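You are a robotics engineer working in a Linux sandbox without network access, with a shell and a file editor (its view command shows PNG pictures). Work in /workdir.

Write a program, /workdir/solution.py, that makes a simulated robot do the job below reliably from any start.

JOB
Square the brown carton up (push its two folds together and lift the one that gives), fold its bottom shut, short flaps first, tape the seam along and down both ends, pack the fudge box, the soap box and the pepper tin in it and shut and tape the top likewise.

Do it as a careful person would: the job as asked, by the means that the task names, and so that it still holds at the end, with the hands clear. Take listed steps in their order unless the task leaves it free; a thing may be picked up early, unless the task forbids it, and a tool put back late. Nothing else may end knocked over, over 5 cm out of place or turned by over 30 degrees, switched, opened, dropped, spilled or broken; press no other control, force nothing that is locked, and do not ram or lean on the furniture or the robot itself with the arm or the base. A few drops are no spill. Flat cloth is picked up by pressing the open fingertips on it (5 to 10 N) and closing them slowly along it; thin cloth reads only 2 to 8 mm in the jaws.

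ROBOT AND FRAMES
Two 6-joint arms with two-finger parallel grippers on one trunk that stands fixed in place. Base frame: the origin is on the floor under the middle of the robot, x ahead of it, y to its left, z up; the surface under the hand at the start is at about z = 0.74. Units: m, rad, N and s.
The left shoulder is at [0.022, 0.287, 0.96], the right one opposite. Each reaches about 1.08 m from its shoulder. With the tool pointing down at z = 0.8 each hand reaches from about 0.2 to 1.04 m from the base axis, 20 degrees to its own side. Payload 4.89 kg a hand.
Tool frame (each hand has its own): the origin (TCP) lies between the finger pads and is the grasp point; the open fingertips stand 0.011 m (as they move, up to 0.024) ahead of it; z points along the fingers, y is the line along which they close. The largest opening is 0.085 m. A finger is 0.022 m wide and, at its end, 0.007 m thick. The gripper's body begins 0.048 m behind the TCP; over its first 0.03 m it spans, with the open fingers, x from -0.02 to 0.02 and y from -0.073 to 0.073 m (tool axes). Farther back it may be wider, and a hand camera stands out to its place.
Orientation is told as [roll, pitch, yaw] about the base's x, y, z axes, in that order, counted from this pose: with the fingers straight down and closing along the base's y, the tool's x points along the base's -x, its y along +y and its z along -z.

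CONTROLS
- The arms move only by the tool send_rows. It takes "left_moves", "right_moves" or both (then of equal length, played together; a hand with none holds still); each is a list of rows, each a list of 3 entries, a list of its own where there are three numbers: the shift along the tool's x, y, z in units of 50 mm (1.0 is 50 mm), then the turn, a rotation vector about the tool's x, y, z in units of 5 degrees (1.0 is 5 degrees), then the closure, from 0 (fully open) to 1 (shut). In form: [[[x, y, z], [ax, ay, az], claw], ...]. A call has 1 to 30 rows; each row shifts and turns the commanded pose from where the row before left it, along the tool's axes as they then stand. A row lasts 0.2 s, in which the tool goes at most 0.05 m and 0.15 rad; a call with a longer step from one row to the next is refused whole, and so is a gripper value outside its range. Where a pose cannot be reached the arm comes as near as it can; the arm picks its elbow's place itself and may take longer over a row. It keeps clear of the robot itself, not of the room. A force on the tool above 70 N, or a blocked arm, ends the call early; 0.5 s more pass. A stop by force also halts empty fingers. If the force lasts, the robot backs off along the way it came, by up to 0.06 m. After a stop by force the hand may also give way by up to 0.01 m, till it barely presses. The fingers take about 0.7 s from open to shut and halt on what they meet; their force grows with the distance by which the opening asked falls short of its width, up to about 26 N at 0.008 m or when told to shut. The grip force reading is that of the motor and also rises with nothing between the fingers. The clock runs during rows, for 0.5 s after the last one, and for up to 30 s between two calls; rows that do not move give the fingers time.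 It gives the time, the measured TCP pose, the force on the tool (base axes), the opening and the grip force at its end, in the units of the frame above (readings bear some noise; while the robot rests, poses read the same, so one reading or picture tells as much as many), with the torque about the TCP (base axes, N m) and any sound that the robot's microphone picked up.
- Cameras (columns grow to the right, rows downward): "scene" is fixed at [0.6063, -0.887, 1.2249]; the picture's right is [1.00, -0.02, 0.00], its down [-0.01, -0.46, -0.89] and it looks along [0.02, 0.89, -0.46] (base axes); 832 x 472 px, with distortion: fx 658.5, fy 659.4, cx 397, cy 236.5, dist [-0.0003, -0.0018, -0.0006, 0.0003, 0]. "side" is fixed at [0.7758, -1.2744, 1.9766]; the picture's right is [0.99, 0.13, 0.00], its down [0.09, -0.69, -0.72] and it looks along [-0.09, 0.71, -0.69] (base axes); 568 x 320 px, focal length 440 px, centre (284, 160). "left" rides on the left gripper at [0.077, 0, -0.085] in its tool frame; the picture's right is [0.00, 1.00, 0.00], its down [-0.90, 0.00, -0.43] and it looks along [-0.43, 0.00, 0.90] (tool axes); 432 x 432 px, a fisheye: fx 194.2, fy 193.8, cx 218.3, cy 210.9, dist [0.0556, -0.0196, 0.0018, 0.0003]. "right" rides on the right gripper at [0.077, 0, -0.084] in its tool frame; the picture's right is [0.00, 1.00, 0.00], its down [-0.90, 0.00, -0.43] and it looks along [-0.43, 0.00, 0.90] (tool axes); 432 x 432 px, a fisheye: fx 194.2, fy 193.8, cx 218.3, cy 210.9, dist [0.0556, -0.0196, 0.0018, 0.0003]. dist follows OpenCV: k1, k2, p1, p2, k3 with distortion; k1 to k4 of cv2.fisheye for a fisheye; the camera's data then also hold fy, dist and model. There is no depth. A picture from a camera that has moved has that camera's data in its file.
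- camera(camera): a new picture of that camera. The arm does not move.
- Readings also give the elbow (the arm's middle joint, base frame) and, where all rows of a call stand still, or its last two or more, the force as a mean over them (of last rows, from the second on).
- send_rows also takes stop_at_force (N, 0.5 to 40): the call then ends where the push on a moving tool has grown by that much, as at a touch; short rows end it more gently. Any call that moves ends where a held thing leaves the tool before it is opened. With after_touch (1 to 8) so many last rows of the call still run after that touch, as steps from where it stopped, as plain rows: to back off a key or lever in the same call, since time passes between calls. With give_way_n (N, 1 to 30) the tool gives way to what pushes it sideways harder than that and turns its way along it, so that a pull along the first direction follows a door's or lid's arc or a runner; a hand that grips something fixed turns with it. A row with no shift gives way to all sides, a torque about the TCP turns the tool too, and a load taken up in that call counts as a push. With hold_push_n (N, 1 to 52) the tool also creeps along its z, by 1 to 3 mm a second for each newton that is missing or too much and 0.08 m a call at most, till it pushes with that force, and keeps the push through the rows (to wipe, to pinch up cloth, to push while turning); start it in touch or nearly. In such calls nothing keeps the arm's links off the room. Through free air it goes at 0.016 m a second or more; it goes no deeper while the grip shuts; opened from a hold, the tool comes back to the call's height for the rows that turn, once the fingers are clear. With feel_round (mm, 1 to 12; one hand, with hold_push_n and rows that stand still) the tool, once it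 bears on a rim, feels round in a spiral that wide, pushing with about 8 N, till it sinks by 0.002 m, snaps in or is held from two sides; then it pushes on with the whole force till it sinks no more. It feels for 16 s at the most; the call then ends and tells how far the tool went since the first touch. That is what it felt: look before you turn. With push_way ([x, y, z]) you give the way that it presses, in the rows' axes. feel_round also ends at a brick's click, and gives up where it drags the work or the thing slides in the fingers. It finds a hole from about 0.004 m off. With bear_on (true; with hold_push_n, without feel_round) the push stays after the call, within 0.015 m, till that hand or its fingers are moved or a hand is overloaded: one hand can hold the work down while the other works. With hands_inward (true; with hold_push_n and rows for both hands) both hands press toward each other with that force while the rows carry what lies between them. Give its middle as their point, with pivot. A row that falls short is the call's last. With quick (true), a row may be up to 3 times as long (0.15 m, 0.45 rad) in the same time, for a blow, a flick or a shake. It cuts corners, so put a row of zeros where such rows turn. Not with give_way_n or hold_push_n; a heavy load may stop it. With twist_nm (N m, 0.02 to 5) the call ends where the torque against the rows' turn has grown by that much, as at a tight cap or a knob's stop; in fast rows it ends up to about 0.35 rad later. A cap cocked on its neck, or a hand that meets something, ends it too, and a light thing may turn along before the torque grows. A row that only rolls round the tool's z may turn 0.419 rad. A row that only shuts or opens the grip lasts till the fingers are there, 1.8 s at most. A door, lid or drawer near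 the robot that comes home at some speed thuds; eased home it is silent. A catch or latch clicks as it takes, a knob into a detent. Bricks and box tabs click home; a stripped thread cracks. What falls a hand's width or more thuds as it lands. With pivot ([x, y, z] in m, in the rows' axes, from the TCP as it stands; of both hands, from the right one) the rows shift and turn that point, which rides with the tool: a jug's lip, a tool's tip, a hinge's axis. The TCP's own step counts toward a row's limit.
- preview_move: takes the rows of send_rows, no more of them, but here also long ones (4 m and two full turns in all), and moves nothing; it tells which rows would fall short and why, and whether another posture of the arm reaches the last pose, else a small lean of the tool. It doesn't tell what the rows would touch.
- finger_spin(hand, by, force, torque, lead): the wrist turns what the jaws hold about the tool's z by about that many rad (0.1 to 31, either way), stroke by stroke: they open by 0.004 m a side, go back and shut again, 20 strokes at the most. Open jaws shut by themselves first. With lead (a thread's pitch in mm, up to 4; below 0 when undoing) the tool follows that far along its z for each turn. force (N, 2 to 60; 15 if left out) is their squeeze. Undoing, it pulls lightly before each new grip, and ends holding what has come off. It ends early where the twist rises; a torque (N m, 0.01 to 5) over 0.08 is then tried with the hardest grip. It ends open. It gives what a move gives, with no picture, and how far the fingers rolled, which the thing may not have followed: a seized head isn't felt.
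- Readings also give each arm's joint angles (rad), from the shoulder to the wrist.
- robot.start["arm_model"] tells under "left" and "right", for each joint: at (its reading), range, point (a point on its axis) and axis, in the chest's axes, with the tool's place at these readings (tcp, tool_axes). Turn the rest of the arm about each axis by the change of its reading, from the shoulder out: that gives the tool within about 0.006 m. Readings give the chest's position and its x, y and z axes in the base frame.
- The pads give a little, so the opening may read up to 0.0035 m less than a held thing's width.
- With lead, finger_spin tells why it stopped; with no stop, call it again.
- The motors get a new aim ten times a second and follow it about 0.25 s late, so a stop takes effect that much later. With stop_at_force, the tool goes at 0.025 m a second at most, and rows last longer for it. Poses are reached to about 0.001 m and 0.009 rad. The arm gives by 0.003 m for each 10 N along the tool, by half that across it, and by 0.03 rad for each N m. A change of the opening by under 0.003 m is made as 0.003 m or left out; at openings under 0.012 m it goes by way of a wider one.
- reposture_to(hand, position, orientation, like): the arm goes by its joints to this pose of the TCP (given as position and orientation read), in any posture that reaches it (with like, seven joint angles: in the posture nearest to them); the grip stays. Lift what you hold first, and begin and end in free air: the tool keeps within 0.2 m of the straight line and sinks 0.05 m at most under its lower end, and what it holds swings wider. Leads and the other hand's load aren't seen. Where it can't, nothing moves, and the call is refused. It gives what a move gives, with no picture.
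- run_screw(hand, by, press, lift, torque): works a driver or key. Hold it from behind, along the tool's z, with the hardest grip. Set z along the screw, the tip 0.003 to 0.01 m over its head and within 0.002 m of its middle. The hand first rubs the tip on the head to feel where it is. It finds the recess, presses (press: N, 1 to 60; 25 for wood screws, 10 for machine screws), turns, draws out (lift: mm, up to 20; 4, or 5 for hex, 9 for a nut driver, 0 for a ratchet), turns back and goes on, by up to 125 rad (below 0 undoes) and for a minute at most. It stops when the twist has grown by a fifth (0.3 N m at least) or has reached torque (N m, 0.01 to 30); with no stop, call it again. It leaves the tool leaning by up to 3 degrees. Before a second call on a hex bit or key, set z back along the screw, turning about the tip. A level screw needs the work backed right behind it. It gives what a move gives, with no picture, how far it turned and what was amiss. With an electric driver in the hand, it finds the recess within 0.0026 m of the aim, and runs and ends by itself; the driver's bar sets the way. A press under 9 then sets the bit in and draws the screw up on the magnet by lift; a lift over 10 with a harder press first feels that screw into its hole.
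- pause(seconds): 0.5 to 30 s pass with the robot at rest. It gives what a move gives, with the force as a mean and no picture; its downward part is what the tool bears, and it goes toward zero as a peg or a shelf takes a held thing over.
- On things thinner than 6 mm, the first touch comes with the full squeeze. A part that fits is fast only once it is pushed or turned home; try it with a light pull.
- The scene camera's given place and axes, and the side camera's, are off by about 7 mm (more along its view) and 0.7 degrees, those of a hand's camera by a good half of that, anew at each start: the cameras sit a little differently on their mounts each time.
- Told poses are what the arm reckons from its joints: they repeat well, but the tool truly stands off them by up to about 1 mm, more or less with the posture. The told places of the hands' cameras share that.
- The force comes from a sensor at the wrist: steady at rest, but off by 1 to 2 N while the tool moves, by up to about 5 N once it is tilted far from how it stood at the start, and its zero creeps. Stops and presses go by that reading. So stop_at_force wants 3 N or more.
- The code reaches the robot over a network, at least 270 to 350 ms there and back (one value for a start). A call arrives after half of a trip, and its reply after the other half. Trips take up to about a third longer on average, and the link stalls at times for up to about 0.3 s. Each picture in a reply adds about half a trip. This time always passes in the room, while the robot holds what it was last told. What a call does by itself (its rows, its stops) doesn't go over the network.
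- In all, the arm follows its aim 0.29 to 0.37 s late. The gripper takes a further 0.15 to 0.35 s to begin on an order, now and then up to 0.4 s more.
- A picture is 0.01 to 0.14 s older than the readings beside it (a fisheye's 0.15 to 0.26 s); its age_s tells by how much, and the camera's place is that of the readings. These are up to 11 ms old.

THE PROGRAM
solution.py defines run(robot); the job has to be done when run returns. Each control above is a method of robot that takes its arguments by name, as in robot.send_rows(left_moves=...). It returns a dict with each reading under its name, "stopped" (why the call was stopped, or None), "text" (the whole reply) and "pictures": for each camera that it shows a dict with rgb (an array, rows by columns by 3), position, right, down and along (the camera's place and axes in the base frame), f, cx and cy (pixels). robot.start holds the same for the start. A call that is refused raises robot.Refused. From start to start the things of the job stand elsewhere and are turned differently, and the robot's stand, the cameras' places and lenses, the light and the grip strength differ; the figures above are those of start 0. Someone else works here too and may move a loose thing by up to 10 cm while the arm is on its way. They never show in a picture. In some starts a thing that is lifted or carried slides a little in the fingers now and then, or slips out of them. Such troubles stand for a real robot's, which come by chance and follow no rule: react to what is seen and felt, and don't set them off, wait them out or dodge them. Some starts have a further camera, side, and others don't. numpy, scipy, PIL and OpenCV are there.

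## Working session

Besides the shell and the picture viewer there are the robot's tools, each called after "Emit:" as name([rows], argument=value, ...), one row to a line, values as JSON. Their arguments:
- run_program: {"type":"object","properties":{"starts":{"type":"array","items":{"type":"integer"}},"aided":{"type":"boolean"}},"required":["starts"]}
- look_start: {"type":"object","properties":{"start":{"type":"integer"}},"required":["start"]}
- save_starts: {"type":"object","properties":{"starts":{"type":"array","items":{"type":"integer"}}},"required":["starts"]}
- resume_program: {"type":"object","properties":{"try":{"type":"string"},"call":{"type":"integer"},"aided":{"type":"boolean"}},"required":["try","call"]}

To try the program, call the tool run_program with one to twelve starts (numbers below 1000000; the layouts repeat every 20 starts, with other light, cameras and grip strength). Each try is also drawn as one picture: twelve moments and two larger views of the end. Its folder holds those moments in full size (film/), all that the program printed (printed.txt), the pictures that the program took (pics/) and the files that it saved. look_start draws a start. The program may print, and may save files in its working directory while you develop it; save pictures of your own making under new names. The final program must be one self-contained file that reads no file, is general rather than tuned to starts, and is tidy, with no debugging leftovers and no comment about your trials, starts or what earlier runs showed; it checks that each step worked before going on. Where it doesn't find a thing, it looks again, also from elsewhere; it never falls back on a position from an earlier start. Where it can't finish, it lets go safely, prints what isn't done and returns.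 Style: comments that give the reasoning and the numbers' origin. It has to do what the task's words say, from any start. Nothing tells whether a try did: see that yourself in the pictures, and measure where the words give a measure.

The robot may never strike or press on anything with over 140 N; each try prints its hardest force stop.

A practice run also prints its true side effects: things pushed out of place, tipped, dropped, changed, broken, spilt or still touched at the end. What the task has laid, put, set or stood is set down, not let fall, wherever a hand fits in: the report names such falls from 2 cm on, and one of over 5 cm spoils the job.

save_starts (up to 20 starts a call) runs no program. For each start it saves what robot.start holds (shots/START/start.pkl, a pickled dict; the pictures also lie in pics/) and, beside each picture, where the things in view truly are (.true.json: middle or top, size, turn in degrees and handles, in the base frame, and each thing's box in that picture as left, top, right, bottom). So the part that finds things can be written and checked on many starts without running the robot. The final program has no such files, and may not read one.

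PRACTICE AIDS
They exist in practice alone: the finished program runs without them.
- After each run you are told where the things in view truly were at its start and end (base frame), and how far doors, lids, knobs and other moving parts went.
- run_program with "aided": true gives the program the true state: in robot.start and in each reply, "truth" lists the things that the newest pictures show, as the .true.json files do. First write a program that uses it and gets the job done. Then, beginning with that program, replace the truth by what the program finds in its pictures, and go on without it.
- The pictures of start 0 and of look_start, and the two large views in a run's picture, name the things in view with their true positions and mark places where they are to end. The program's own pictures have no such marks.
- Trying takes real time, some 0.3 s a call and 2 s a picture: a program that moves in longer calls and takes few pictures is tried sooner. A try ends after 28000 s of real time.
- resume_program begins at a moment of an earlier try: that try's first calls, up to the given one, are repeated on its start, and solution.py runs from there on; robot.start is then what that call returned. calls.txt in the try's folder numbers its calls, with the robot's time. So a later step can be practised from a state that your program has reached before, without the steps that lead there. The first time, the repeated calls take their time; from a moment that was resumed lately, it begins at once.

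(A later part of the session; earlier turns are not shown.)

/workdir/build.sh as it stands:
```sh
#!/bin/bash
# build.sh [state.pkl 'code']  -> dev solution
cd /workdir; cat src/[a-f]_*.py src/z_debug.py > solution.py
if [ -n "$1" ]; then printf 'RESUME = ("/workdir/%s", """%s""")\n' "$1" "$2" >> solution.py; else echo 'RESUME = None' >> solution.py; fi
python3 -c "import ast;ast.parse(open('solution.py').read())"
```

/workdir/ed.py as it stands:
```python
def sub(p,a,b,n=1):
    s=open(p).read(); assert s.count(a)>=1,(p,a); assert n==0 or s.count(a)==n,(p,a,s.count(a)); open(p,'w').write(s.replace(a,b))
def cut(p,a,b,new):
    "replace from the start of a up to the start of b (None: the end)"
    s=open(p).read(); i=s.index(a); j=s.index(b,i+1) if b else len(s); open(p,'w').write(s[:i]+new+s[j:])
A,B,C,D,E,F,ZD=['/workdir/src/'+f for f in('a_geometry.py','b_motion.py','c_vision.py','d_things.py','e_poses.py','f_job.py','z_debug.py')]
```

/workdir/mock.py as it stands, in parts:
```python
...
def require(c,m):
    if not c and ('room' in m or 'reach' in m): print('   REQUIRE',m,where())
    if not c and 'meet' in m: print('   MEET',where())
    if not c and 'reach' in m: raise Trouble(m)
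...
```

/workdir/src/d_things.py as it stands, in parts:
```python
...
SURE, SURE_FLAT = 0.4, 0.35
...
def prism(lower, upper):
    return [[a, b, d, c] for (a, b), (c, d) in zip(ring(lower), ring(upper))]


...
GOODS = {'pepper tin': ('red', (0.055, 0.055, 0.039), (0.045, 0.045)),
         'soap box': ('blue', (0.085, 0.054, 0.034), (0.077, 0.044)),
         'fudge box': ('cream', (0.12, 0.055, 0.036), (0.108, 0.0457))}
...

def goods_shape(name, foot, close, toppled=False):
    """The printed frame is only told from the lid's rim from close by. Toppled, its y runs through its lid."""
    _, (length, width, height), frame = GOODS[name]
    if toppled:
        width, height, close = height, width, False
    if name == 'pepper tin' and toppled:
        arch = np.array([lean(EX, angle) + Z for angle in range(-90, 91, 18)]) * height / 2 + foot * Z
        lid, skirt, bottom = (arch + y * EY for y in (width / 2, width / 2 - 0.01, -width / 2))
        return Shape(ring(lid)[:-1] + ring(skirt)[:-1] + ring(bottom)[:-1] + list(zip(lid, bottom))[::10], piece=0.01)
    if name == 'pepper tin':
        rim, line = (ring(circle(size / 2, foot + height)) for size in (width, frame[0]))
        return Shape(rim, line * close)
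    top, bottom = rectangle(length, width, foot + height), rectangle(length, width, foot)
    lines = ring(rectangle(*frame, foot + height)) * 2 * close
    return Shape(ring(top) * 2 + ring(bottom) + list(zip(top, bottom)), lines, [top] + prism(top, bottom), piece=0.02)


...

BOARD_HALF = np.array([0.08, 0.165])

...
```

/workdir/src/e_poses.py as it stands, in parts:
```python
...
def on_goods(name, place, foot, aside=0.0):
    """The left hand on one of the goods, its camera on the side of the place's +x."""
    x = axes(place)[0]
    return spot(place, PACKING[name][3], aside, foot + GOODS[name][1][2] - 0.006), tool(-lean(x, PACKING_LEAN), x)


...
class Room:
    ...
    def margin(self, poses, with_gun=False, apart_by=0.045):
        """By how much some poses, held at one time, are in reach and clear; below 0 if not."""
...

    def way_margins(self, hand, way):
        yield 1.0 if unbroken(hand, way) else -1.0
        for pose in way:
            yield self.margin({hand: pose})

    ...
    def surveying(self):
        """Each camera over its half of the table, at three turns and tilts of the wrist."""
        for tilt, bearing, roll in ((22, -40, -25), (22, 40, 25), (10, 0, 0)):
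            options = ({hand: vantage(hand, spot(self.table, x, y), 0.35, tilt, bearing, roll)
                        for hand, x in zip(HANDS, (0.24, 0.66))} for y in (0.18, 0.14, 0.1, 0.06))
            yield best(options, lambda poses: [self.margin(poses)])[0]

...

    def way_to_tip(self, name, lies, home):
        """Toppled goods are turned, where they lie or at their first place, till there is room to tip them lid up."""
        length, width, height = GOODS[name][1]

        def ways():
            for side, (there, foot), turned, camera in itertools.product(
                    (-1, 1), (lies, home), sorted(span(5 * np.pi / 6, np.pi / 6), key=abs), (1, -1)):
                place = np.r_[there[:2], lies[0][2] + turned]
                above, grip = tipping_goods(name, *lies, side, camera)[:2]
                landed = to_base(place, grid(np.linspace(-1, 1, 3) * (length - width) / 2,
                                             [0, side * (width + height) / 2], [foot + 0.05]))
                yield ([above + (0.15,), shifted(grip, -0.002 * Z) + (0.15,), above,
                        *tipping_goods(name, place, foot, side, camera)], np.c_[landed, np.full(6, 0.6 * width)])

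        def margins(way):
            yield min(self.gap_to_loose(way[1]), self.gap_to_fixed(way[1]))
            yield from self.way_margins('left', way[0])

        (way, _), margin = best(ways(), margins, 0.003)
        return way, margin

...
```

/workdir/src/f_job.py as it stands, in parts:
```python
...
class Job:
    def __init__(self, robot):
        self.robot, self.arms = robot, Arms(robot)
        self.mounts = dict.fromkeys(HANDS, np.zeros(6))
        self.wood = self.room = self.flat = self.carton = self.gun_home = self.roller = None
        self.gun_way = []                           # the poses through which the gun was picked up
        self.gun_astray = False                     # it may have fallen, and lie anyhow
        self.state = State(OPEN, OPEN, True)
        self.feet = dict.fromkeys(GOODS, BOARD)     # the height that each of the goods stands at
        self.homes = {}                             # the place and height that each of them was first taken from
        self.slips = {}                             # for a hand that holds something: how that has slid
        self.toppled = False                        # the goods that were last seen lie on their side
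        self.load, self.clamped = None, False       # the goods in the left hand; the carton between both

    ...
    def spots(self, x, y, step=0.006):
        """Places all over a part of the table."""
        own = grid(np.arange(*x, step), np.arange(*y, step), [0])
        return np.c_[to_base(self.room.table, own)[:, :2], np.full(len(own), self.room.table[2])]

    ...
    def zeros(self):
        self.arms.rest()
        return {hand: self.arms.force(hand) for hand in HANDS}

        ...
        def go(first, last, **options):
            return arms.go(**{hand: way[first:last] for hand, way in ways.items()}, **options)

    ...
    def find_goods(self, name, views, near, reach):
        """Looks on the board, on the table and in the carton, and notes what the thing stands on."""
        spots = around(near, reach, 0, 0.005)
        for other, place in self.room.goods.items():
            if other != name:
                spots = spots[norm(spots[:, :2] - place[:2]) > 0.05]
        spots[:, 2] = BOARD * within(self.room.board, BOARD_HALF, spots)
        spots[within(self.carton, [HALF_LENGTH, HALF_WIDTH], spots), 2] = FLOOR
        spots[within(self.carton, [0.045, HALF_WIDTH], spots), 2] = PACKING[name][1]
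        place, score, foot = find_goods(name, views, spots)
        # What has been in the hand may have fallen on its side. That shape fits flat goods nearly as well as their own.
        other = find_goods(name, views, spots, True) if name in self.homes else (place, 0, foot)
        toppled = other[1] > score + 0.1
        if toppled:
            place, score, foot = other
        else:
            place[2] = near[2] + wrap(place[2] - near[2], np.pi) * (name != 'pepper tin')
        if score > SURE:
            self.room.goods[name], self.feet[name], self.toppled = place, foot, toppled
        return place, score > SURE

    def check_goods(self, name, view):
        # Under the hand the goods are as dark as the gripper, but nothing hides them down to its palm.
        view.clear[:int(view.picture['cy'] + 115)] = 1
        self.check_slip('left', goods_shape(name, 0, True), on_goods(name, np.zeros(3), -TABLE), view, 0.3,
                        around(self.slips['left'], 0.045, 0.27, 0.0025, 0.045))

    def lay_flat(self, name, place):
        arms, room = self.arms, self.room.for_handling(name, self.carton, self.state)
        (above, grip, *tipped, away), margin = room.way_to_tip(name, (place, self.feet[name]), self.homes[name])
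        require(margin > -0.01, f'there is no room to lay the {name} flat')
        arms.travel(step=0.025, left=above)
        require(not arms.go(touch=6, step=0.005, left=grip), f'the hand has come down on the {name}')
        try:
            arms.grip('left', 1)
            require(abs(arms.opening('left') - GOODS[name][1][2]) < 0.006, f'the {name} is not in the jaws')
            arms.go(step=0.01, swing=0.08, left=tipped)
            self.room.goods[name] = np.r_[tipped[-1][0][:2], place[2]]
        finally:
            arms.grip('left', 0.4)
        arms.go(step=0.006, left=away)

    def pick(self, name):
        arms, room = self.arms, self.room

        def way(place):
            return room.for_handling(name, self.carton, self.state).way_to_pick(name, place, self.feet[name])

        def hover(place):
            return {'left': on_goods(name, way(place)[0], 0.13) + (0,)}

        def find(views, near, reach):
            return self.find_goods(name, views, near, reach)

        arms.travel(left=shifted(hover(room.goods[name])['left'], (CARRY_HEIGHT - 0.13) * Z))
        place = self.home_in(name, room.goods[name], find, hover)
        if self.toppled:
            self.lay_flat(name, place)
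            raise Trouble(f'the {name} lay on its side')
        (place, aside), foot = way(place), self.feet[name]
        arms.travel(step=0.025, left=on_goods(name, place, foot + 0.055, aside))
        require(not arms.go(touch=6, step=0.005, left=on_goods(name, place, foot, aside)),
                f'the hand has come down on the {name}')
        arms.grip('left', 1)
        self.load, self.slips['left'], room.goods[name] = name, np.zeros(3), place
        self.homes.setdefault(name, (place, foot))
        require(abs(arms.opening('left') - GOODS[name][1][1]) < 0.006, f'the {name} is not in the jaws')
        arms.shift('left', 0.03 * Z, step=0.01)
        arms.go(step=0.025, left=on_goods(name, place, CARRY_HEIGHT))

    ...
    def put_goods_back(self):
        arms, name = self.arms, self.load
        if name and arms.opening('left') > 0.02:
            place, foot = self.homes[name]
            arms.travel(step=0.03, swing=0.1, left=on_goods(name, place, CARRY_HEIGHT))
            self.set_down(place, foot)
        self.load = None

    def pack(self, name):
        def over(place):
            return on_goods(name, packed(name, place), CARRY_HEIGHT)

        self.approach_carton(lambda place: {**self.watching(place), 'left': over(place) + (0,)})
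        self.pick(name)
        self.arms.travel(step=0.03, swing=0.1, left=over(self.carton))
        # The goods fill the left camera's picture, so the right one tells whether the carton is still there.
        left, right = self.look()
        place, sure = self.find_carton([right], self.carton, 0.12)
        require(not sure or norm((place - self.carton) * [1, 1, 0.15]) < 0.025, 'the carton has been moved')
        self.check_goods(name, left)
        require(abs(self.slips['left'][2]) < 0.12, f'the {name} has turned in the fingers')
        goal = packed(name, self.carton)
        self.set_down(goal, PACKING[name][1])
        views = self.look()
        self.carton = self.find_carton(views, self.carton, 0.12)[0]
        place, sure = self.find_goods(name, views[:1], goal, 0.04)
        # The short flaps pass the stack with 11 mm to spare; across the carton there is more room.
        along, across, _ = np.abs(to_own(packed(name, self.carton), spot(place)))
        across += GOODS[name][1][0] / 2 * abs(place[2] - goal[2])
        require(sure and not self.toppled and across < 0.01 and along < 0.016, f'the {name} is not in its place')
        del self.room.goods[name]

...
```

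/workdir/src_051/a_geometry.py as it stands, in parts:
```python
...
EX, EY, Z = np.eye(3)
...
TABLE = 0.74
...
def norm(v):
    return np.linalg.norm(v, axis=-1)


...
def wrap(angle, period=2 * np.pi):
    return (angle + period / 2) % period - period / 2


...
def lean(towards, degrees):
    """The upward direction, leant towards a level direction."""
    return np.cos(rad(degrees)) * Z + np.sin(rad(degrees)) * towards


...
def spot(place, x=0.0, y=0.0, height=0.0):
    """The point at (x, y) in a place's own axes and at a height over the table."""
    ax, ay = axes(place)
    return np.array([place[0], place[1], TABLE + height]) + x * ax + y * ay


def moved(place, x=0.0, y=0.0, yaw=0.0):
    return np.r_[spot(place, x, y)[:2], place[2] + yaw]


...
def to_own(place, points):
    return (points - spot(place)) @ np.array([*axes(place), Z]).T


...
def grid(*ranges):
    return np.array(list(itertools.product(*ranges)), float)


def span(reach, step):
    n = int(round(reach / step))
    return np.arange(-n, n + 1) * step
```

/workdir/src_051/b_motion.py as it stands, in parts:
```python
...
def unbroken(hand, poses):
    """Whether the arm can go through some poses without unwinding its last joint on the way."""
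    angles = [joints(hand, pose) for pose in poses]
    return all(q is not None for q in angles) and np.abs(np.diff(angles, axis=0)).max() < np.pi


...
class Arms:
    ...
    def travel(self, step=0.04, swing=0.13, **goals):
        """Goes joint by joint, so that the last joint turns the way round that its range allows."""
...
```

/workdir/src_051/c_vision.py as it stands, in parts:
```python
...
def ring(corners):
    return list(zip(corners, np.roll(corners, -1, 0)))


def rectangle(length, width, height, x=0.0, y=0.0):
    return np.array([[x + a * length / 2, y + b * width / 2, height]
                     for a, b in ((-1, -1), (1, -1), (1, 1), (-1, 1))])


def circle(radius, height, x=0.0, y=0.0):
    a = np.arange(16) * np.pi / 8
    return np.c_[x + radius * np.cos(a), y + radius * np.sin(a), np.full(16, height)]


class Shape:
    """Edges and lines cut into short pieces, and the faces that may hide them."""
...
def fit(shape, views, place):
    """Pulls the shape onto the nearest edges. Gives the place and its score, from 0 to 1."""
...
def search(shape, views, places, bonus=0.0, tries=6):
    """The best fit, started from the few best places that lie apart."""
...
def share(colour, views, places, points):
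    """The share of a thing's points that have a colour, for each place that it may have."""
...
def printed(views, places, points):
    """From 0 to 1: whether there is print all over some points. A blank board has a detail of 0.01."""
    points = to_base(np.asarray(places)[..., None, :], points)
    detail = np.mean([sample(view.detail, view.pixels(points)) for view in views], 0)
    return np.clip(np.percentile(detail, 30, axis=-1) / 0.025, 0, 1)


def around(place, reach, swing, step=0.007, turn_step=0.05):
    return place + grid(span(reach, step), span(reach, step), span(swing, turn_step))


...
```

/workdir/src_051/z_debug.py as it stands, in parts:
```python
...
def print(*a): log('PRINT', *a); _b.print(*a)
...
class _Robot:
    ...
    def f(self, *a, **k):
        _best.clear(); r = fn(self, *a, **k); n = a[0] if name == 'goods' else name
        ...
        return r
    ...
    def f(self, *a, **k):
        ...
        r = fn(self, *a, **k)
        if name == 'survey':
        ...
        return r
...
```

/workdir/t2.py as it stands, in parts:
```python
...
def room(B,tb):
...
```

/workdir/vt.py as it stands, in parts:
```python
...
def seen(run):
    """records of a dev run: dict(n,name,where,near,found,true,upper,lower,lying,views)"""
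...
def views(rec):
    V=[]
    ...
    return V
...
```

View /workdir/v/a.png

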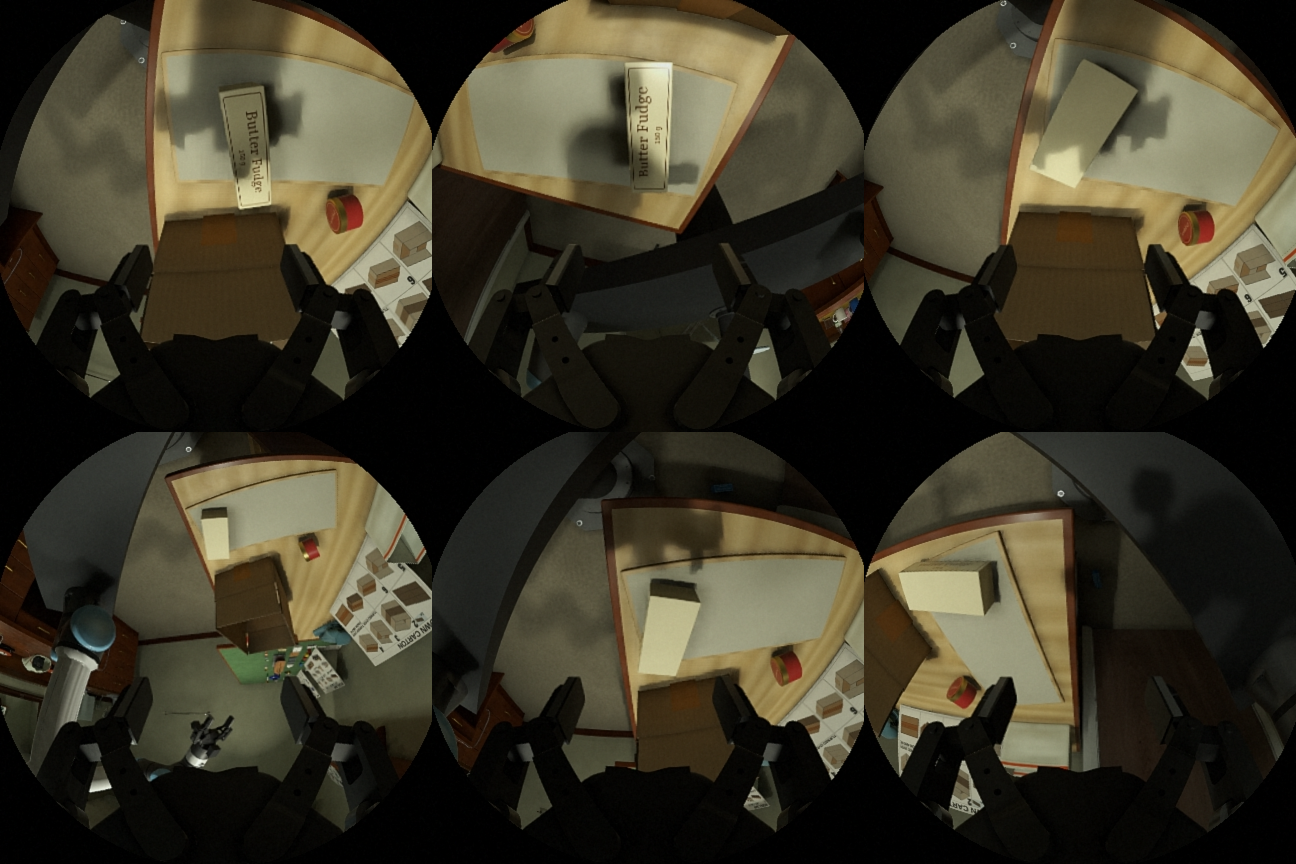

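```bash
cd /workdir; cat > e2.py <<'EOF'
from ed import *
cut(D,"def goods_shape(","BOARD_HALF = ",'''LID_UP, LID_DOWN, TOPPLED = range(3)


def goods_shape(name, foot, lie, close=True):
    """The frame printed on a lid is only told from its rim from close by. Toppled, its y runs through its lid."""
    _, (length, width, height), frame = GOODS[name]
    framed = close and lie == LID_UP
    if lie == TOPPLED:
        width, height = height, width
    if name == 'pepper tin' and lie == TOPPLED:
        arch = np.array([lean(EX, angle) + Z for angle in range(-90, 91, 18)]) * height / 2 + foot * Z
        lid, skirt, bottom = (arch + y * EY for y in (width / 2, width / 2 - 0.01, -width / 2))
        return Shape(ring(lid)[:-1] + ring(skirt)[:-1] + ring(bottom)[:-1] + list(zip(lid, bottom))[::10], piece=0.01)
    if name == 'pepper tin':
        rim, line = (ring(circle(size / 2, foot + height)) for size in (width, frame[0]))
        return Shape(rim, line * framed)
    top, bottom = rectangle(length, width, foot + height), rectangle(length, width, foot)
    lines = ring(rectangle(*frame, foot + height)) * 2 * framed
    return Shape(ring(top) * 2 + ring(bottom) + list(zip(top, bottom)), lines, [top] + prism(top, bottom), piece=0.02)


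def find_goods(name, views, spots, lie=LID_UP):
    """spots are (x, y, height of its foot) where its middle may be. Gives its place, score and foot."""
    colour, (length, width, height), _ = GOODS[name]
    top = np.vstack([circle(radius, height)[::2] for radius in (0.01, 0.021)])
    strip = grid(span(length / 4, length / 12), span(0.008, 0.008), [height])
    yaws = np.arange(0, np.pi, 0.09) if name != 'pepper tin' else span(np.pi * (lie == TOPPLED), 0.09)
    if lie == TOPPLED:
        top = top * [0.8, 0.8, 0] + (width - 0.005) * Z

    def likeness(places, foot):
        # In shade the fudge has the board's colour, and only its print tells it from the gap beside it.
        return (0.3 * share(colour, views, places, top + foot * Z)
                + (0.5 * printed(views, places, strip + foot * Z) if lie == LID_UP else 0))

    found = []
    for foot in np.unique(spots[:, 2]):
        here = spots[spots[:, 2] == foot] * [1, 1, 0]
        # Glare whitens a top in some views, so the colour only narrows the search.
        like = share(colour, views, here, top + foot * Z)
        if like.max() > 0.25:
            places = (here[like >= 0.6 * like.max(), None] + np.outer(yaws, Z)).reshape(-1, 3)
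            bonus = likeness(places, foot)
            count, tries = (6000, 6) if lie == LID_UP else (30000, 16)
            likely = np.argsort(-bonus)[:count]
            shape = goods_shape(name, foot, lie, bool(views[0].eye[2] - TABLE - foot < 0.28))
            place, score = search(shape, views, places[likely], bonus[likely], tries=tries)
            if lie == TOPPLED:      # the edge of a lid's skirt is easily taken for the end
                place, score = max((fit(shape, views, moved(place, 0, y)) for y in span(0.011, 0.011)),
                                   key=lambda f: f[1])
            found.append((score + likeness(place, foot), place, score, foot))
    return max(found, key=lambda f: f[0])[1:] if found else (spots[0] * [1, 1, 0], 0, 0)


''')
sub(F,"""        self.toppled = False                        # the goods that were last seen lie on their side
""","""        self.lies = dict.fromkeys(GOODS, LID_UP)
""")
cut(F,"        place, score, foot = find_goods(name, views, spots)\n","    def check_goods(",'''        # What has been in the hand may have fallen anyhow. The other lies fit goods that are lid up nearly as well.
        found = {lie: find_goods(name, views, spots, lie)
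                 for lie in ((LID_UP, LID_DOWN, TOPPLED) if name in self.homes else (LID_UP,))}
        lie = max(found, key=lambda lie: found[lie][1] + {LID_UP: 0.15, LID_DOWN: 0.03, TOPPLED: 0}[lie])
        place, score, foot = found[lie]
        if lie != TOPPLED:
            place[2] = near[2] + wrap(place[2] - near[2], np.pi) * (name != 'pepper tin')
        if score > SURE:
            self.room.goods[name], self.feet[name], self.lies[name] = place, foot, lie
        return place, score > SURE

''')
sub(F,"goods_shape(name, 0, True), on_goods(name, np.zeros(3), -TABLE), view, 0.3,\n                        around(","goods_shape(name, 0, self.lies[name]), on_goods(name, np.zeros(3), -TABLE), view,\n                        0.3, around(")
sub(F,"        if self.toppled:\n","        if self.lies[name] == TOPPLED:\n")
sub(F,"require(sure and not self.toppled and across < 0.01 and along < 0.016, f'the {name} is not in its place')",
 "require(sure and self.lies[name] != TOPPLED and across < 0.01 and along < 0.016,\n                f'the {name} is not in its place')")
sub(F,"""        (above, grip, *tipped, away), margin = room.way_to_tip(name, (place, self.feet[name]), self.homes[name])
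""","""        arms.travel(right=list(room.surveying())[-1]['right'])
        (above, grip, *tipped, away), margin = room.way_to_tip(name, (place, self.feet[name]), self.homes[name],
                                                               arms.aim['right'])
""")
sub(F,"""            arms.go(step=0.01, swing=0.08, left=tipped)
            self.room.goods[name] = np.r_[tipped[-1][0][:2], place[2]]
""","""            self.room.goods[name] = np.r_[tipped[-1][0][:2], place[2]]
            arms.go(step=0.01, swing=0.08, left=tipped)
""")
sub(E,"def way_to_tip(self, name, lies, home):","def way_to_tip(self, name, lies, home, right):")
sub(E,"yield from self.way_margins('left', way[0])","yield from self.way_margins('left', way[0], right=right)")
sub(E,"""    def way_margins(self, hand, way):
        yield 1.0 if unbroken(hand, way) else -1.0
        for pose in way:
            yield self.margin({hand: pose})""","""    def way_margins(self, hand, way, **other):
        yield 1.0 if unbroken(hand, way) else -1.0
        for pose in way:
            yield self.margin({hand: pose, **other})""")
EOF
python3 e2.py; python3 chk.py | grep -v "unused local\|undefined top"; cat > t49.py <<'EOF'
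from vt import *
import sys
from multiprocessing import Pool
def one(run):
    out=[]
    try: R=seen(run)
    except Exception as e: return []
    for x in R:
        if x['name'] in GOODS and x['where'].startswith(('pick','pack')) and x['files'] and not np.isnan(x['true'][0]) and x['true'][1]<0.3:
            V=views(x)[-1:] if x['where'].startswith('pick') else views(x)[:1]; sp=around(x['true'],0.12 if x['where'].startswith('pick') else 0.04,0,0.005); sp[:,2]=0.009 if '055' in run else x['extra'] or 0
            t=time.time(); a=[find_goods(x['name'],V,sp,l) for l in range(3)]
            out.append((run,x['n'],x['name'],x['where'][:4],V[0].eye[2]-TABLE,*[f[1] for f in a],*[norm((f[0]-x['true'])[:2]) for f in a],time.time()-t))
    return out
if __name__=='__main__':
    runs=[r.split('/')[-1] for p in sys.argv[1:] for r in sorted(glob.glob('runs/'+p))]
    O=sum(Pool(2).map(one,runs),[]); pickle.dump(O,open('v/t49.pkl','wb'))
    odd=lambda o:'start300' in o[0] and o[1]>350
    for n in GOODS:
      for w in ('pick','pack'):
        a=np.array([o[4:] for o in O if o[2]==n and o[3]==w and not odd(o)])
        if len(a): print(n,w,len(a),'up min/mean',a[:,1].min().round(2),a[:,1].mean().round(2),'lead over down',np.sort(a[:,1]-a[:,2])[:4].round(2),'over toppled',np.sort(a[:,1]-a[:,3])[:4].round(2),'err',a[:,4:6].max(0),'t',a[:,-1].max())
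    for o in O:
        if odd(o) and o[1]<412 or not odd(o) and o[5]<max(o[6:8])-0.05: print(o[:4],np.round(o[4:],3))
EOF
timeout 560 python3 t49.py '055_start300' '053_start300' '051_start30*' '051_start31[12]'
```

```text
unused run
pepper tin pick 8 up min/mean 0.55 0.7 lead over down [-0.03 -0.01  0.02  0.04] over toppled [0.07 0.14 0.16 0.24] err [0.001 0.002] t 0.8162093162536621
pepper tin pack 5 up min/mean 0.6 0.64 lead over down [0.02 0.03 0.04 0.04] over toppled [0.06 0.07 0.12 0.14] err [0.002 0.003] t 0.7480525970458984
soap box pick 8 up min/mean 0.55 0.67 lead over down [-0.05  0.01  0.01  0.04] over toppled [0.12 0.15 0.16 0.16] err [0.006 0.007] t 1.002845287322998
soap box pack 6 up min/mean 0.64 0.8 lead over down [-0.03  0.03  0.03  0.03] over toppled [0.02 0.15 0.17 0.22] err [0.008 0.002] t 0.9508047103881836
fudge box pick 6 up min/mean 0.46 0.6 lead over down [-0.17 -0.05 -0.03 -0.02] over toppled [0.03 0.09 0.13 0.16] err [0.022 0.002] t 1.9060876369476318
fudge box pack 6 up min/mean 0.65 0.75 lead over down [0. 0. 0. 0.] over toppled [0.07 0.07 0.09 0.12] err [0.006 0.006] t 1.0595262050628662
('055_start300', 383, 'fudge box', 'pick') [0.223 0.327 0.398 0.708 0.018 0.018 0.    1.749]
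('055_start300', 386, 'fudge box', 'pick') [0.222 0.372 0.457 0.656 0.014 0.008 0.004 1.594]
('055_start300', 406, 'fudge box', 'pick') [0.222 0.13  0.614 0.387 0.041 0.003 0.045 1.617]
('055_start300', 409, 'fudge box', 'pick') [0.411 0.44  0.493 0.439 0.103 0.138 0.151 1.795]
('053_start300', 357, 'pepper tin', 'pick') [0.225 0.432 0.474 0.498 0.    0.    0.028 0.764]
('053_start300', 360, 'pepper tin', 'pick') [0.225 0.222 0.364 0.577 0.008 0.028 0.001 0.742]
('053_start300', 363, 'pepper tin', 'pick') [0.224 0.238 0.407 0.658 0.014 0.003 0.002 0.813]
('053_start300', 381, 'pepper tin', 'pick') [0.225 0.556 0.645 0.526 0.004 0.004 0.001 0.83 ]
('053_start300', 407, 'pepper tin', 'pick') [0.224 0.72  0.688 0.583 0.002 0.002 0.008 0.846]
('053_start300', 410, 'pepper tin', 'pick') [0.224 0.765 0.691 0.533 0.001 0.001 0.007 0.818]
('051_start300', 357, 'pepper tin', 'pick') [0.225 0.422 0.466 0.477 0.    0.001 0.028 0.657]
('051_start300', 360, 'pepper tin', 'pick') [0.224 0.261 0.323 0.587 0.003 0.011 0.001 0.703]
('051_start300', 363, 'pepper tin', 'pick') [0.411 0.583 0.583 0.586 0.024 0.024 0.025 0.714]
('051_start300', 366, 'pepper tin', 'pick') [0.225 0.257 0.385 0.618 0.002 0.007 0.001 0.68 ]
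('051_start300', 369, 'pepper tin', 'pick') [0.411 0.566 0.511 0.647 0.026 0.006 0.025 0.661]
('051_start300', 372, 'pepper tin', 'pick') [0.225 0.265 0.398 0.525 0.002 0.004 0.012 0.691]
('051_start300', 375, 'pepper tin', 'pick') [0.411 0.571 0.571 0.653 0.027 0.027 0.025 0.684]
('051_start300', 378, 'pepper tin', 'pick') [0.224 0.292 0.371 0.523 0.002 0.008 0.013 0.698]
('051_start300', 381, 'pepper tin', 'pick') [0.411 0.56  0.56  0.626 0.025 0.025 0.025 0.666]
('051_start300', 392, 'pepper tin', 'pick') [0.225 0.282 0.353 0.609 0.002 0.009 0.002 0.715]
('051_start300', 395, 'pepper tin', 'pick') [0.411 0.562 0.562 0.65  0.025 0.025 0.025 0.717]
('051_start300', 398, 'pepper tin', 'pick') [0.225 0.266 0.414 0.541 0.002 0.004 0.012 0.673]
('051_start300', 401, 'pepper tin', 'pick') [0.411 0.573 0.573 0.594 0.025 0.025 0.025 0.684]
('051_start300', 404, 'pepper tin', 'pick') [0.225 0.247 0.368 0.582 0.003 0.011 0.002 0.698]
('051_start300', 407, 'pepper tin', 'pick') [0.411 0.595 0.595 0.541 0.024 0.024 0.025 0.682]
('051_start300', 410, 'pepper tin', 'pick') [0.225 0.27  0.384 0.601 0.003 0.004 0.001 0.775]
('051_start301', 278, 'fudge box', 'pick') [0.224 0.46  0.515 0.43  0.007 0.001 0.049 1.824]
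('051_start311', 284, 'fudge box', 'pick') [0.222 0.542 0.712 0.412 0.022 0.001 0.047 1.636]
```

```bash
cd /workdir; grep -h "fudge box" runs/051_start311/log.txt runs/051_start301/log.txt | cut -c1-170; cat runs/05[01]_start*/log.txt runs/049*/log.txt | grep "pick<pack fudge" | cut -c1-110; sed -n '/^def search/,/^def [a-z]*(.*calib/p' src/c_vision.py | head -40
```

```text
 564 276 >> pack fudge box
 578 284 pick<pack fudge box [0.66] True 0.009 moved [-5 -1 -0.2] err [3 0 -1.0]
 616 301 pack fudge box [0.74] True 0.004 moved [1 -1 -0.1] err [-1 -0 -0.1]
 564 270 >> pack fudge box
 578 278 pick<pack fudge box [0.59] True 0.009 moved [-1 -0 -0.8] err [3 1 -0.6]
 617 295 pack fudge box [0.78] True 0.004 moved [1 0 0.2] err [0 1 -0.5]
 583 287 pick<pack fudge box [0.79] True 0.009 moved [-1 0 -0.1] err [1 0 -0.3]
 614 290 pick<pack fudge box [0.73] True 0.009 moved [0 1 -0.2] err [0 -1 -0.5]
 578 278 pick<pack fudge box [0.59] True 0.009 moved [-1 -0 -0.8] err [3 1 -0.6]
 600 287 pick<pack fudge box [0.71] True 0.009 moved [0 0 -0.3] err [1 1 -0.8]
 662 306 pick<pack fudge box [0.64] True 0.009 moved [2 1 -0.4] err [0 2 -0.7]
 578 284 pick<pack fudge box [0.66] True 0.009 moved [-5 -1 -0.2] err [3 0 -1.0]
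 655 303 pick<pack fudge box [0.72] True 0.009 moved [-0 -0 -0.2] err [-0 1 -0.4]
 634 306 pick<pack fudge box [0.78] True 0.009 moved [1 -1 -0.1] err [0 0 -0.2]
 552 263 pick<pack fudge box [0.79] True 0.009 moved [10 -4 0.1] err [-0 0 -0.3]
 609 282 pick<pack fudge box [0.58] True 0.009 moved [13 -0 0.0] err [-14 1 0.5]
 564 259 pick<pack fudge box [0.79] True 0.009 moved [-1 -0 -0.3] err [0 0 -0.6]
 584 284 pick<pack fudge box [0.8] True 0.009 moved [0 -0 -0.1] err [-0 -1 -0.2]
 565 267 pick<pack fudge box [0.72] True 0.009 moved [4 -0 -0.7] err [5 -2 -0.4]
 589 284 pick<pack fudge box [0.77] True 0.009 moved [-0 1 -0.2] err [-0 -0 -0.3]
 649 310 pick<pack fudge box [0.8] True 0.009 moved [-6 -1 -0.9] err [-0 -0 -0.2]
 548 269 pick<pack fudge box [0.66] True 0.009 moved [1 1 -0.5] err [0 -1 -0.6]
 578 267 pick<pack fudge box [0.76] True 0.009 moved [-0 1 -0.2] err [1 -0 -0.6]
 610 282 pick<pack fudge box [0.78] True 0.009 moved [-2 0 -0.5] err [1 -0 -0.0]
 582 279 pick<pack fudge box [0.7] True 0.009 moved [1 1 0.1] err [0 -1 -0.4]
 580 270 pick<pack fudge box [0.75] True 0.009 moved [-0 0 -0.3] err [1 -0 -0.2]
 596 285 pick<pack fudge box [0.68] True 0.009 moved [1 0 -0.3] err [-0 1 -0.1]
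 609 283 pick<pack fudge box [0.77] True 0.009 moved [0 1 -0.2] err [-0 -0 -0.2]
 642 299 pick<pack fudge box [0.74] True 0.009 moved [0 1 -0.1] err [-3 -0 -0.3]
def search(shape, views, places, bonus=0.0, tries=6):
    """The best fit, started from the few best places that lie apart."""
    scores = rough_scores(shape, views, places) + bonus
    extra = np.broadcast_to(bonus, scores.shape)
    found = []
    for _ in range(min(tries, len(places))):
        i = np.argmax(scores)
        place, score = fit(shape, views, places[i])
        found.append((score + extra[i], place, score))
        scores[(norm(places[:, :2] - places[i, :2]) < 0.015) & (np.abs(places[:, 2] - places[i, 2]) < 0.1)] = -9
    return max(found, key=lambda f: f[0])[1:]


# Colours are judged against the table's wood, which takes out the camera's cast.
COLOURS = {'brown': lambda r, b: (np.abs(r) < 0.15) & (np.abs(b) < 0.12),
           'red': lambda r, b: (r > 0.25) & (b > -0.1),
           'orange': lambda r, b: (r > 0.08) & (b < -0.2),
           'blue': lambda r, b: b - r > 0.58,
           'cream': lambda r, b: (r < 0.02) & (np.abs(b - r - 0.38) < 0.3),
           'pale': lambda r, b: (b > 0.1) & (r < 0) & (b - r < 0.7)}


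def share(colour, views, places, points):
    """The share of a thing's points that have a colour, for each place that it may have."""
    points = to_base(np.asarray(places)[..., None, :], points)
    hits = count = 0
    for view in views:
        tint, clear = view.tints(points)
        hits = hits + (COLOURS[colour](*np.moveaxis(tint - view.wood, -1, 0)) & clear)
        count = count + clear
    return np.where(count > 0, hits / np.maximum(count, 1), 0.2).mean(-1)       # 0.2 where none sees it


def printed(views, places, points):
    """From 0 to 1: whether there is print all over some points. A blank board has a detail of 0.01."""
    points = to_base(np.asarray(places)[..., None, :], points)
    detail = np.mean([sample(view.detail, view.pixels(points)) for view in views], 0)
    return np.clip(np.percentile(detail, 30, axis=-1) / 0.025, 0, 1)
```

```bash
cd /workdir; cat > t54.py <<'EOF'
from vt import *
import sys
from multiprocessing import Pool
def one(run):
    out=[]
    try: R=seen(run)
    except Exception as e: return []
    for x in R:
        if x['name'] in GOODS and x['where'].startswith(('pick','pack')) and x['files'] and not np.isnan(x['true'][0]) and not ('start300' in run and x['n']>350):
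            pick=x['where'].startswith('pick'); n=x['name']
            V=views(x)[-1:] if pick else views(x)[:1]; foot=x['extra'] or 0
            close=bool(V[0].eye[2]-TABLE-foot<0.28); shape=goods_shape(n,foot,LID_UP,close)
            p=np.array(x['found']); a=fit(shape,V,p)
            b=max((fit(shape,V,moved(p,dx,dy)) for dx,dy in ((0,0),(.006,0),(-.006,0),(.013,0),(-.013,0),(0,.005),(0,-.005))),key=lambda f:f[1])
            e=lambda q:to_own(x['true'],spot(q))[:2]*1e3
            out.append((run,x['n'],n,x['where'][:4],a[1],b[1],*e(p),*e(b[0])))
    return out
if __name__=='__main__':
    runs=[r.split('/')[-1] for p in sys.argv[1:] for r in sorted(glob.glob('runs/'+p))]
    O=sum(Pool(2).map(one,runs),[])
    for n in GOODS:
      for w in ('pick','pack'):
        a=np.array([o[4:] for o in O if o[2]==n and o[3]==w])
        if len(a): print(n,w,len(a),'scores',a[:,:2].mean(0).round(2),'rms',np.sqrt((a[:,2:]**2).mean(0)).round(1),'max',abs(a[:,2:]).max(0).round(0))
    for o in O:
        if max(np.abs(o[6:]))>4.5: print(o[:4],np.round(o[4:],2))
EOF
timeout 560 python3 t54.py '04[789]_*' '05[01]_*'
```

```text
pepper tin pick 24 scores [0.72 0.72] rms [1.  1.  0.9 1. ] max [4. 3. 3. 3.]
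pepper tin pack 19 scores [0.66 0.67] rms [1.1 0.7 1.  0.7] max [2. 2. 2. 2.]
soap box pick 26 scores [0.72 0.73] rms [2.2 0.7 2.1 0.7] max [7. 2. 6. 2.]
soap box pack 20 scores [0.81 0.83] rms [2.5 0.7 0.8 0.7] max [8. 1. 2. 1.]
fudge box pick 23 scores [0.73 0.74] rms [3.4 0.9 0.6 0.9] max [14.  2.  1.  2.]
fudge box pack 20 scores [0.76 0.77] rms [1.9 0.5 2.1 0.5] max [8. 1. 7. 1.]
('049_start203', 301, 'fudge box', 'pack') [ 0.76  0.77  1.03 -0.56 -6.57 -0.4 ]
('049_start207', 267, 'fudge box', 'pick') [ 0.72  0.75  5.18 -2.21  1.33 -2.16]
('049_start207', 292, 'soap box', 'pick') [ 0.64  0.78  7.4  -1.53  0.09 -1.48]
('049_start208', 352, 'soap box', 'pick') [0.65 0.67 4.92 1.1  4.78 1.2 ]
('049_start213', 287, 'fudge box', 'pack') [ 0.75  0.79 -7.52  0.41 -0.56  0.24]
('049_start219', 316, 'fudge box', 'pack') [ 0.7   0.7  -0.4   0.12 -5.43  0.2 ]
('051_start301', 303, 'soap box', 'pick') [ 0.59  0.59 -6.1   0.14 -6.11  0.09]
('051_start301', 331, 'soap box', 'pick') [ 0.56  0.56  1.34 -0.43 -6.45 -0.42]
('051_start301', 348, 'soap box', 'pack') [ 0.64  0.71  8.34  0.1   0.84 -0.02]
('051_start318', 282, 'fudge box', 'pick') [  0.6    0.75 -14.14   0.5    0.49   0.65]
('051_start318', 324, 'soap box', 'pack') [ 0.7   0.84 -6.36  0.83  0.52  0.8 ]
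```

```bash
cd /workdir; cat > e2.py <<'EOF'
from ed import *
cut(D,"            if lie == TOPPLED:      # the edge","            found.append((score + likeness",'''            # A printed frame, or the edge of a lid's skirt, is easily taken for the end.
            for start in [moved(place, *by * (EY if lie == TOPPLED else EX)) for by in (-0.012, -0.006, 0.006, 0.012)]:
                other = fit(shape, views, start)
                if other[1] > score + 0.02:
                    place, score = other
''')
EOF
python3 e2.py; grep -n "^def moved" -A4 src/a_geometry.py; timeout 560 python3 t49.py '055_start300' '053_start300' '051_start30[01]' '051_start31[128]' | grep -v "  0.411\|\[0.411"
```

```text
82:def moved(place, x=0.0, y=0.0, yaw=0.0):
83-    return np.r_[spot(place, x, y)[:2], place[2] + yaw]
84-
85-
86-def to_base(places, points):
pepper tin pick 7 up min/mean 0.55 0.69 lead over down [-0.03  0.02  0.04  0.06] over toppled [0.06 0.15 0.19 0.22] err [0.001 0.002] t 1.108755111694336
pepper tin pack 4 up min/mean 0.6 0.66 lead over down [0.03 0.04 0.04 0.07] over toppled [0.07 0.07 0.13 0.14] err [0.001 0.003] t 1.0434958934783936
soap box pick 7 up min/mean 0.55 0.67 lead over down [-0.05  0.01  0.01  0.04] over toppled [0.06 0.07 0.11 0.19] err [0.006 0.007] t 1.389108419418335
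soap box pack 5 up min/mean 0.71 0.82 lead over down [0.03 0.03 0.03 0.05] over toppled [0.08 0.15 0.18 0.2 ] err [0.001 0.002] t 1.2662429809570312
fudge box pick 5 up min/mean 0.59 0.65 lead over down [-0.11 -0.04  0.06  0.07] over toppled [0.11 0.16 0.2  0.32] err [0.008 0.001] t 2.342233419418335
fudge box pack 5 up min/mean 0.65 0.76 lead over down [0. 0. 0. 0.] over toppled [0.07 0.09 0.12 0.13] err [0.001 0.001] t 1.2699644565582275
('055_start300', 383, 'fudge box', 'pick') [0.223 0.327 0.398 0.71  0.018 0.018 0.    2.092]
('055_start300', 386, 'fudge box', 'pick') [0.222 0.372 0.539 0.651 0.014 0.009 0.004 2.104]
('055_start300', 406, 'fudge box', 'pick') [0.222 0.16  0.664 0.398 0.037 0.001 0.044 2.093]
('053_start300', 357, 'pepper tin', 'pick') [0.225 0.432 0.498 0.495 0.    0.001 0.028 0.886]
('053_start300', 360, 'pepper tin', 'pick') [0.225 0.222 0.364 0.584 0.008 0.028 0.001 0.868]
('053_start300', 363, 'pepper tin', 'pick') [0.224 0.238 0.407 0.655 0.014 0.003 0.002 0.871]
('053_start300', 381, 'pepper tin', 'pick') [0.225 0.556 0.682 0.545 0.004 0.004 0.001 0.874]
('053_start300', 407, 'pepper tin', 'pick') [0.224 0.72  0.688 0.568 0.002 0.002 0.008 0.964]
('053_start300', 410, 'pepper tin', 'pick') [0.224 0.765 0.691 0.532 0.001 0.001 0.006 0.977]
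('051_start300', 357, 'pepper tin', 'pick') [0.225 0.422 0.488 0.485 0.    0.001 0.028 0.923]
('051_start300', 360, 'pepper tin', 'pick') [0.224 0.285 0.323 0.579 0.002 0.011 0.001 0.982]
('051_start300', 366, 'pepper tin', 'pick') [0.225 0.294 0.385 0.612 0.008 0.007 0.001 0.934]
('051_start300', 372, 'pepper tin', 'pick') [0.225 0.265 0.398 0.531 0.002 0.004 0.012 0.949]
('051_start300', 378, 'pepper tin', 'pick') [0.224 0.292 0.391 0.53  0.002 0.005 0.013 0.941]
('051_start300', 392, 'pepper tin', 'pick') [0.225 0.282 0.417 0.614 0.002 0.007 0.002 0.987]
('051_start300', 398, 'pepper tin', 'pick') [0.225 0.298 0.414 0.537 0.008 0.004 0.012 0.935]
('051_start300', 404, 'pepper tin', 'pick') [0.225 0.297 0.368 0.594 0.011 0.011 0.002 1.022]
('051_start300', 410, 'pepper tin', 'pick') [0.225 0.27  0.409 0.6   0.003 0.004 0.001 1.035]
('051_start311', 284, 'fudge box', 'pick') [0.222 0.607 0.712 0.411 0.008 0.001 0.047 2.248]
```

```bash
cd /workdir; python3 - <<'EOF'
s=open('exp_top.txt').read()
s=s.replace("    for A, U in ((92","    if name == 'soap box':\n        self.load, self.slips['left'] = name, np.zeros(3); self.put_goods_back(); return\n    for A, U in ((92")
open('exp_top.txt','w').write(s)
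EOF
./build.sh runs/051_start300/state_349.pkl "self.lies = dict.fromkeys(GOODS, LID_UP)
$(cat exp_top.txt)"
```

```text
(no output)
```

Emit:
resume_program(try="051_start300", call=349, aided=true)

```text
start 300: the program ran to its end; ended at 1010 s after 102 calls; force stops 0; side effects: none; picture: runs/056_start300/film.png
truly, at the start (base frame, m): brown carton middle [0.611, -0.115, 0.742], turned -37.0 degrees; fudge box middle [0.351, -0.02, 0.767], turned -36.0 degrees; brown carton inside top [0.585, -0.151, 0.828], turned -37.0 degrees; soap box middle [0.415, 0.07, 0.766], turned -36.0 degrees; pepper tin middle [0.479, 0.16, 0.768], turned -36.0 degrees; brown carton back bottom flap middle [0.69, -0.292, 0.752], turned to 0.0 degrees (shut 90.0, open 0.0); brown carton right bottom flap middle [0.721, -0.31, 0.745], turned to -0.0 degrees (shut 90.0, open 0.0); brown carton back wall middle [0.747, -0.218, 0.752], turned to 178.0 degrees (shut 90.0, open 0.0); brown carton right wall middle [0.775, -0.239, 0.745], turned to 2.0 degrees (shut 90.0, open 0.0); brown carton front bottom flap middle [0.555, -0.19, 0.742], turned to 0.0 degrees (shut 90.0, open 0.0); open gear bag middle [0.619, 0.315, 0.794]; brown carton left bottom flap middle [0.529, -0.166, 0.749], turned to 0.0 degrees (shut 90.0, open 0.0); narrow board middle [0.415, 0.07, 0.744], turned -36.0 degrees; brown carton back top flap middle [0.803, -0.143, 0.752], turned to 0.0 degrees (shut 90.0, open 0.0); red tape gun middle [0.869, -0.36, 0.769], turned 36.0 degrees; brown carton left wall middle [0.583, -0.094, 0.749], turned to 2.0 degrees (shut 90.0, open 0.0)
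truly, at the end (base frame, m): brown carton middle [0.618, -0.087, 0.792], turned -30.0 degrees; fudge box middle [0.57, -0.169, 0.762], turned 61.0 degrees; brown carton inside top [0.575, -0.162, 0.748], turned -30.0 degrees; soap box middle [0.556, -0.194, 0.797], turned 60.0 degrees; pepper tin middle [0.559, 0.068, 0.768], turned -19.0 degrees; brown carton back top flap middle [0.532, -0.237, 0.886], turned to 0.7 degrees (shut 90.0, open 0.0); brown carton left top flap middle [0.47, -0.102, 0.882], turned to 1.3 degrees (shut 90.0, open 0.0); brown carton front top flap middle [0.618, -0.087, 0.886], turned to 0.6 degrees (shut 90.0, open 0.0); brown carton right top flap middle [0.68, -0.222, 0.882], turned to 1.4 degrees (shut 90.0, open 0.0); brown carton back wall middle [0.532, -0.237, 0.792], turned to 90.2 degrees (shut 90.0, open 0.0); brown carton left wall middle [0.469, -0.102, 0.792], turned to 89.8 degrees (shut 90.0, open 0.0); brown carton right wall middle [0.681, -0.223, 0.792], turned to 89.8 degrees (shut 90.0, open 0.0); brown carton back bottom flap middle [0.554, -0.2, 0.742], turned to 90.0 degrees (shut 90.0, open 0.0); brown carton left bottom flap middle [0.507, -0.123, 0.745], turned to 89.8 degrees (shut 90.0, open 0.0); brown carton right bottom flap middle [0.643, -0.201, 0.746], turned to 90.4 degrees (shut 90.0, open 0.0); brown carton front bottom flap middle [0.597, -0.124, 0.742], turned to 90.1 degrees (shut 90.0, open 0.0)
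truly, parts that move: brown carton back bottom flap turns from 90 (shut) to 0 (open) degrees: 0 at the start, 0 to 90.1 on the way, 90 at the end; brown carton right bottom flap turns from 90 (shut) to 0 (open) degrees: -0 at the start, -0 to 90.4 on the way, 90.4 at the end; brown carton back wall turns from 90 (shut) to 0 (open) degrees: 178 at the start, 90.2 to 178 on the way, 90.2 at the end; brown carton right wall turns from 90 (shut) to 0 (open) degrees: 2 at the start, 2 to 89.8 on the way, 89.8 at the end; brown carton front bottom flap turns from 90 (shut) to 0 (open) degrees: 0 at the start, 0 to 90.1 on the way, 90.1 at the end; brown carton left bottom flap turns from 90 (shut) to 0 (open) degrees: 0 at the start, 0 to 89.8 on the way, 89.8 at the end; brown carton back top flap turns from 90 (shut) to 0 (open) degrees: 0 at the start, 0 to 0.7 on the way, 0.7 at the end; brown carton left wall turns from 90 (shut) to 0 (open) degrees: 2 at the start, 2 to 89.8 on the way, 89.8 at the end
pack, try 1: the fudge box lay on its side
DONE
```

```bash
cd /workdir; grep -v "   roll" runs/056_start300/log.txt | cut -c1-200 | head -50; sed -n 1,40p src/a_geometry.py
```

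```text
 771 358   ! set_down<put_goods_back<topple ['touch']
 794 365 topple margin -0.006992147830184819
 812 373 fudge box {'name': 'fudge box', 'centre': [0.382, -0.005, 0.776], 'size': [0.12, 0.055, 0.036], 'yaw': -24.0, 'tilt': 90, 'foot_top_z': [0.749, 0.804]}
 812 373 >> pack fudge box
 818 377 find_carton<pack carton 0.54 moved [0 0 -0.1] err [-2 0 0.4] 
 826 381 pick<pack fudge box [0.34 0.34 0.69] True 0.009 moved [-18 -29 11.6] err [1 -1 0.1]
 837 384 pick<pack fudge box [0.33 0.48 0.66] True 0.009 moved [1 -1 -0.0] err [-0 -0 0.1]
 874 392 PRINT pack, try 1: the fudge box lay on its side
 883 395 >> pack fudge box
 888 399 find_carton<pack carton 0.54 moved [0 -0 -0.0] err [-1 0 0.4] 
 896 403 pick<pack fudge box [0.28 0.62 0.47] True 0.009 moved [-8 -0 -89.6] err [-1 -0 0.5]
 906 406 pick<pack fudge box [0.26 0.75 0.45] True 0.009 moved [-0 -0 -0.5] err [-1 -0 0.0]
 928 415 find_carton<pack carton 0.56 moved [6 -3 -0.2] err [5 -3 0.1] 
 928 415 check_goods<pack slip 0.63 [ 0.8 10.   0.4] true dz dx [2. 2. 0.]
 939 418   ! set_down<pack ['touch']
 949 423 find_carton<pack carton 0.53 moved [0 -1 -0.3] err [-1 -1 0.1] 
 949 423 pack fudge box [0.4  0.87 0.46] True 0.004 moved [-8 -0 0.1] err [-0 0 -0.2]
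 949 423 >> pack soap box
 955 427 find_carton<pack carton 0.55 moved [0 -0 -0.1] err [-1 -1 -0.0] 
 962 431 pick<pack soap box [0.76 0.72 0.5 ] True 0.009 moved [3 -30 23.2] err [-0 -1 -0.2]
 971 434 pick<pack soap box [0.77 0.73 0.42] True 0.009 moved [-1 -0 -0.3] err [1 -1 -0.5]
 989 443 find_carton<pack carton 0.56 moved [6 -2 0.2] err [5 -3 0.2] 
 989 443 check_goods<pack slip 0.71 [ 0.  -2.2 -0.7] true dz dx [-1. -2.  0.]
1000 446   ! set_down<pack ['touch']
1009 451 find_carton<pack carton 0.53 moved [0 -0 -0.0] err [-1 -1 -0.0] 
1009 451 pack soap box [0.86 0.83 0.57] True 0.04 moved [0 0 0.0] err [-0 0 0.3]
1009 451 DONE
"""Squares a carton up, shuts and tapes its bottom, packs three things in it and shuts and tapes its top.

Everything is found with the two hand cameras, by fitting wire models to their pictures. Both hands
together open the carton, turn it over and fold its flaps; the left one packs and holds the flaps down,
and the right one works the tape gun. Each step is checked by sight or by force, and where it has not
worked it is begun anew from a new look. Job.stages gives the order.
"""
import collections
import contextlib
import copy
import itertools

import cv2
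import numpy as np
from scipy.optimize import least_squares
from scipy.spatial.transform import Rotation

# ------------------------------------------------------------------ geometry
# Metres, radians and newtons, except where a name or comment says degrees.
# A place on the table is (x, y, yaw). A tool pose is (position, rotation matrix).

EX, EY, Z = np.eye(3)
HANDS = ('left', 'right')
SIDE = {'left': -1, 'right': 1}     # the end of the carton's x axis at which a hand works
TABLE = 0.74
rad, deg = np.radians, np.degrees


class Trouble(Exception):
    """A step has not worked."""


def require(condition, complaint):
    if not condition:
        raise Trouble(complaint)


def norm(v):
    return np.linalg.norm(v, axis=-1)
```

```bash
cd /workdir; cp -r src src_057; cat src/[a-f]_*.py > solution.py; python3 -c "import ast;ast.parse(open('solution.py').read())"; wc solution.py; awk 'length>120' solution.py | wc -l
```

```text
  2280  14475 114340 solution.py
0
```

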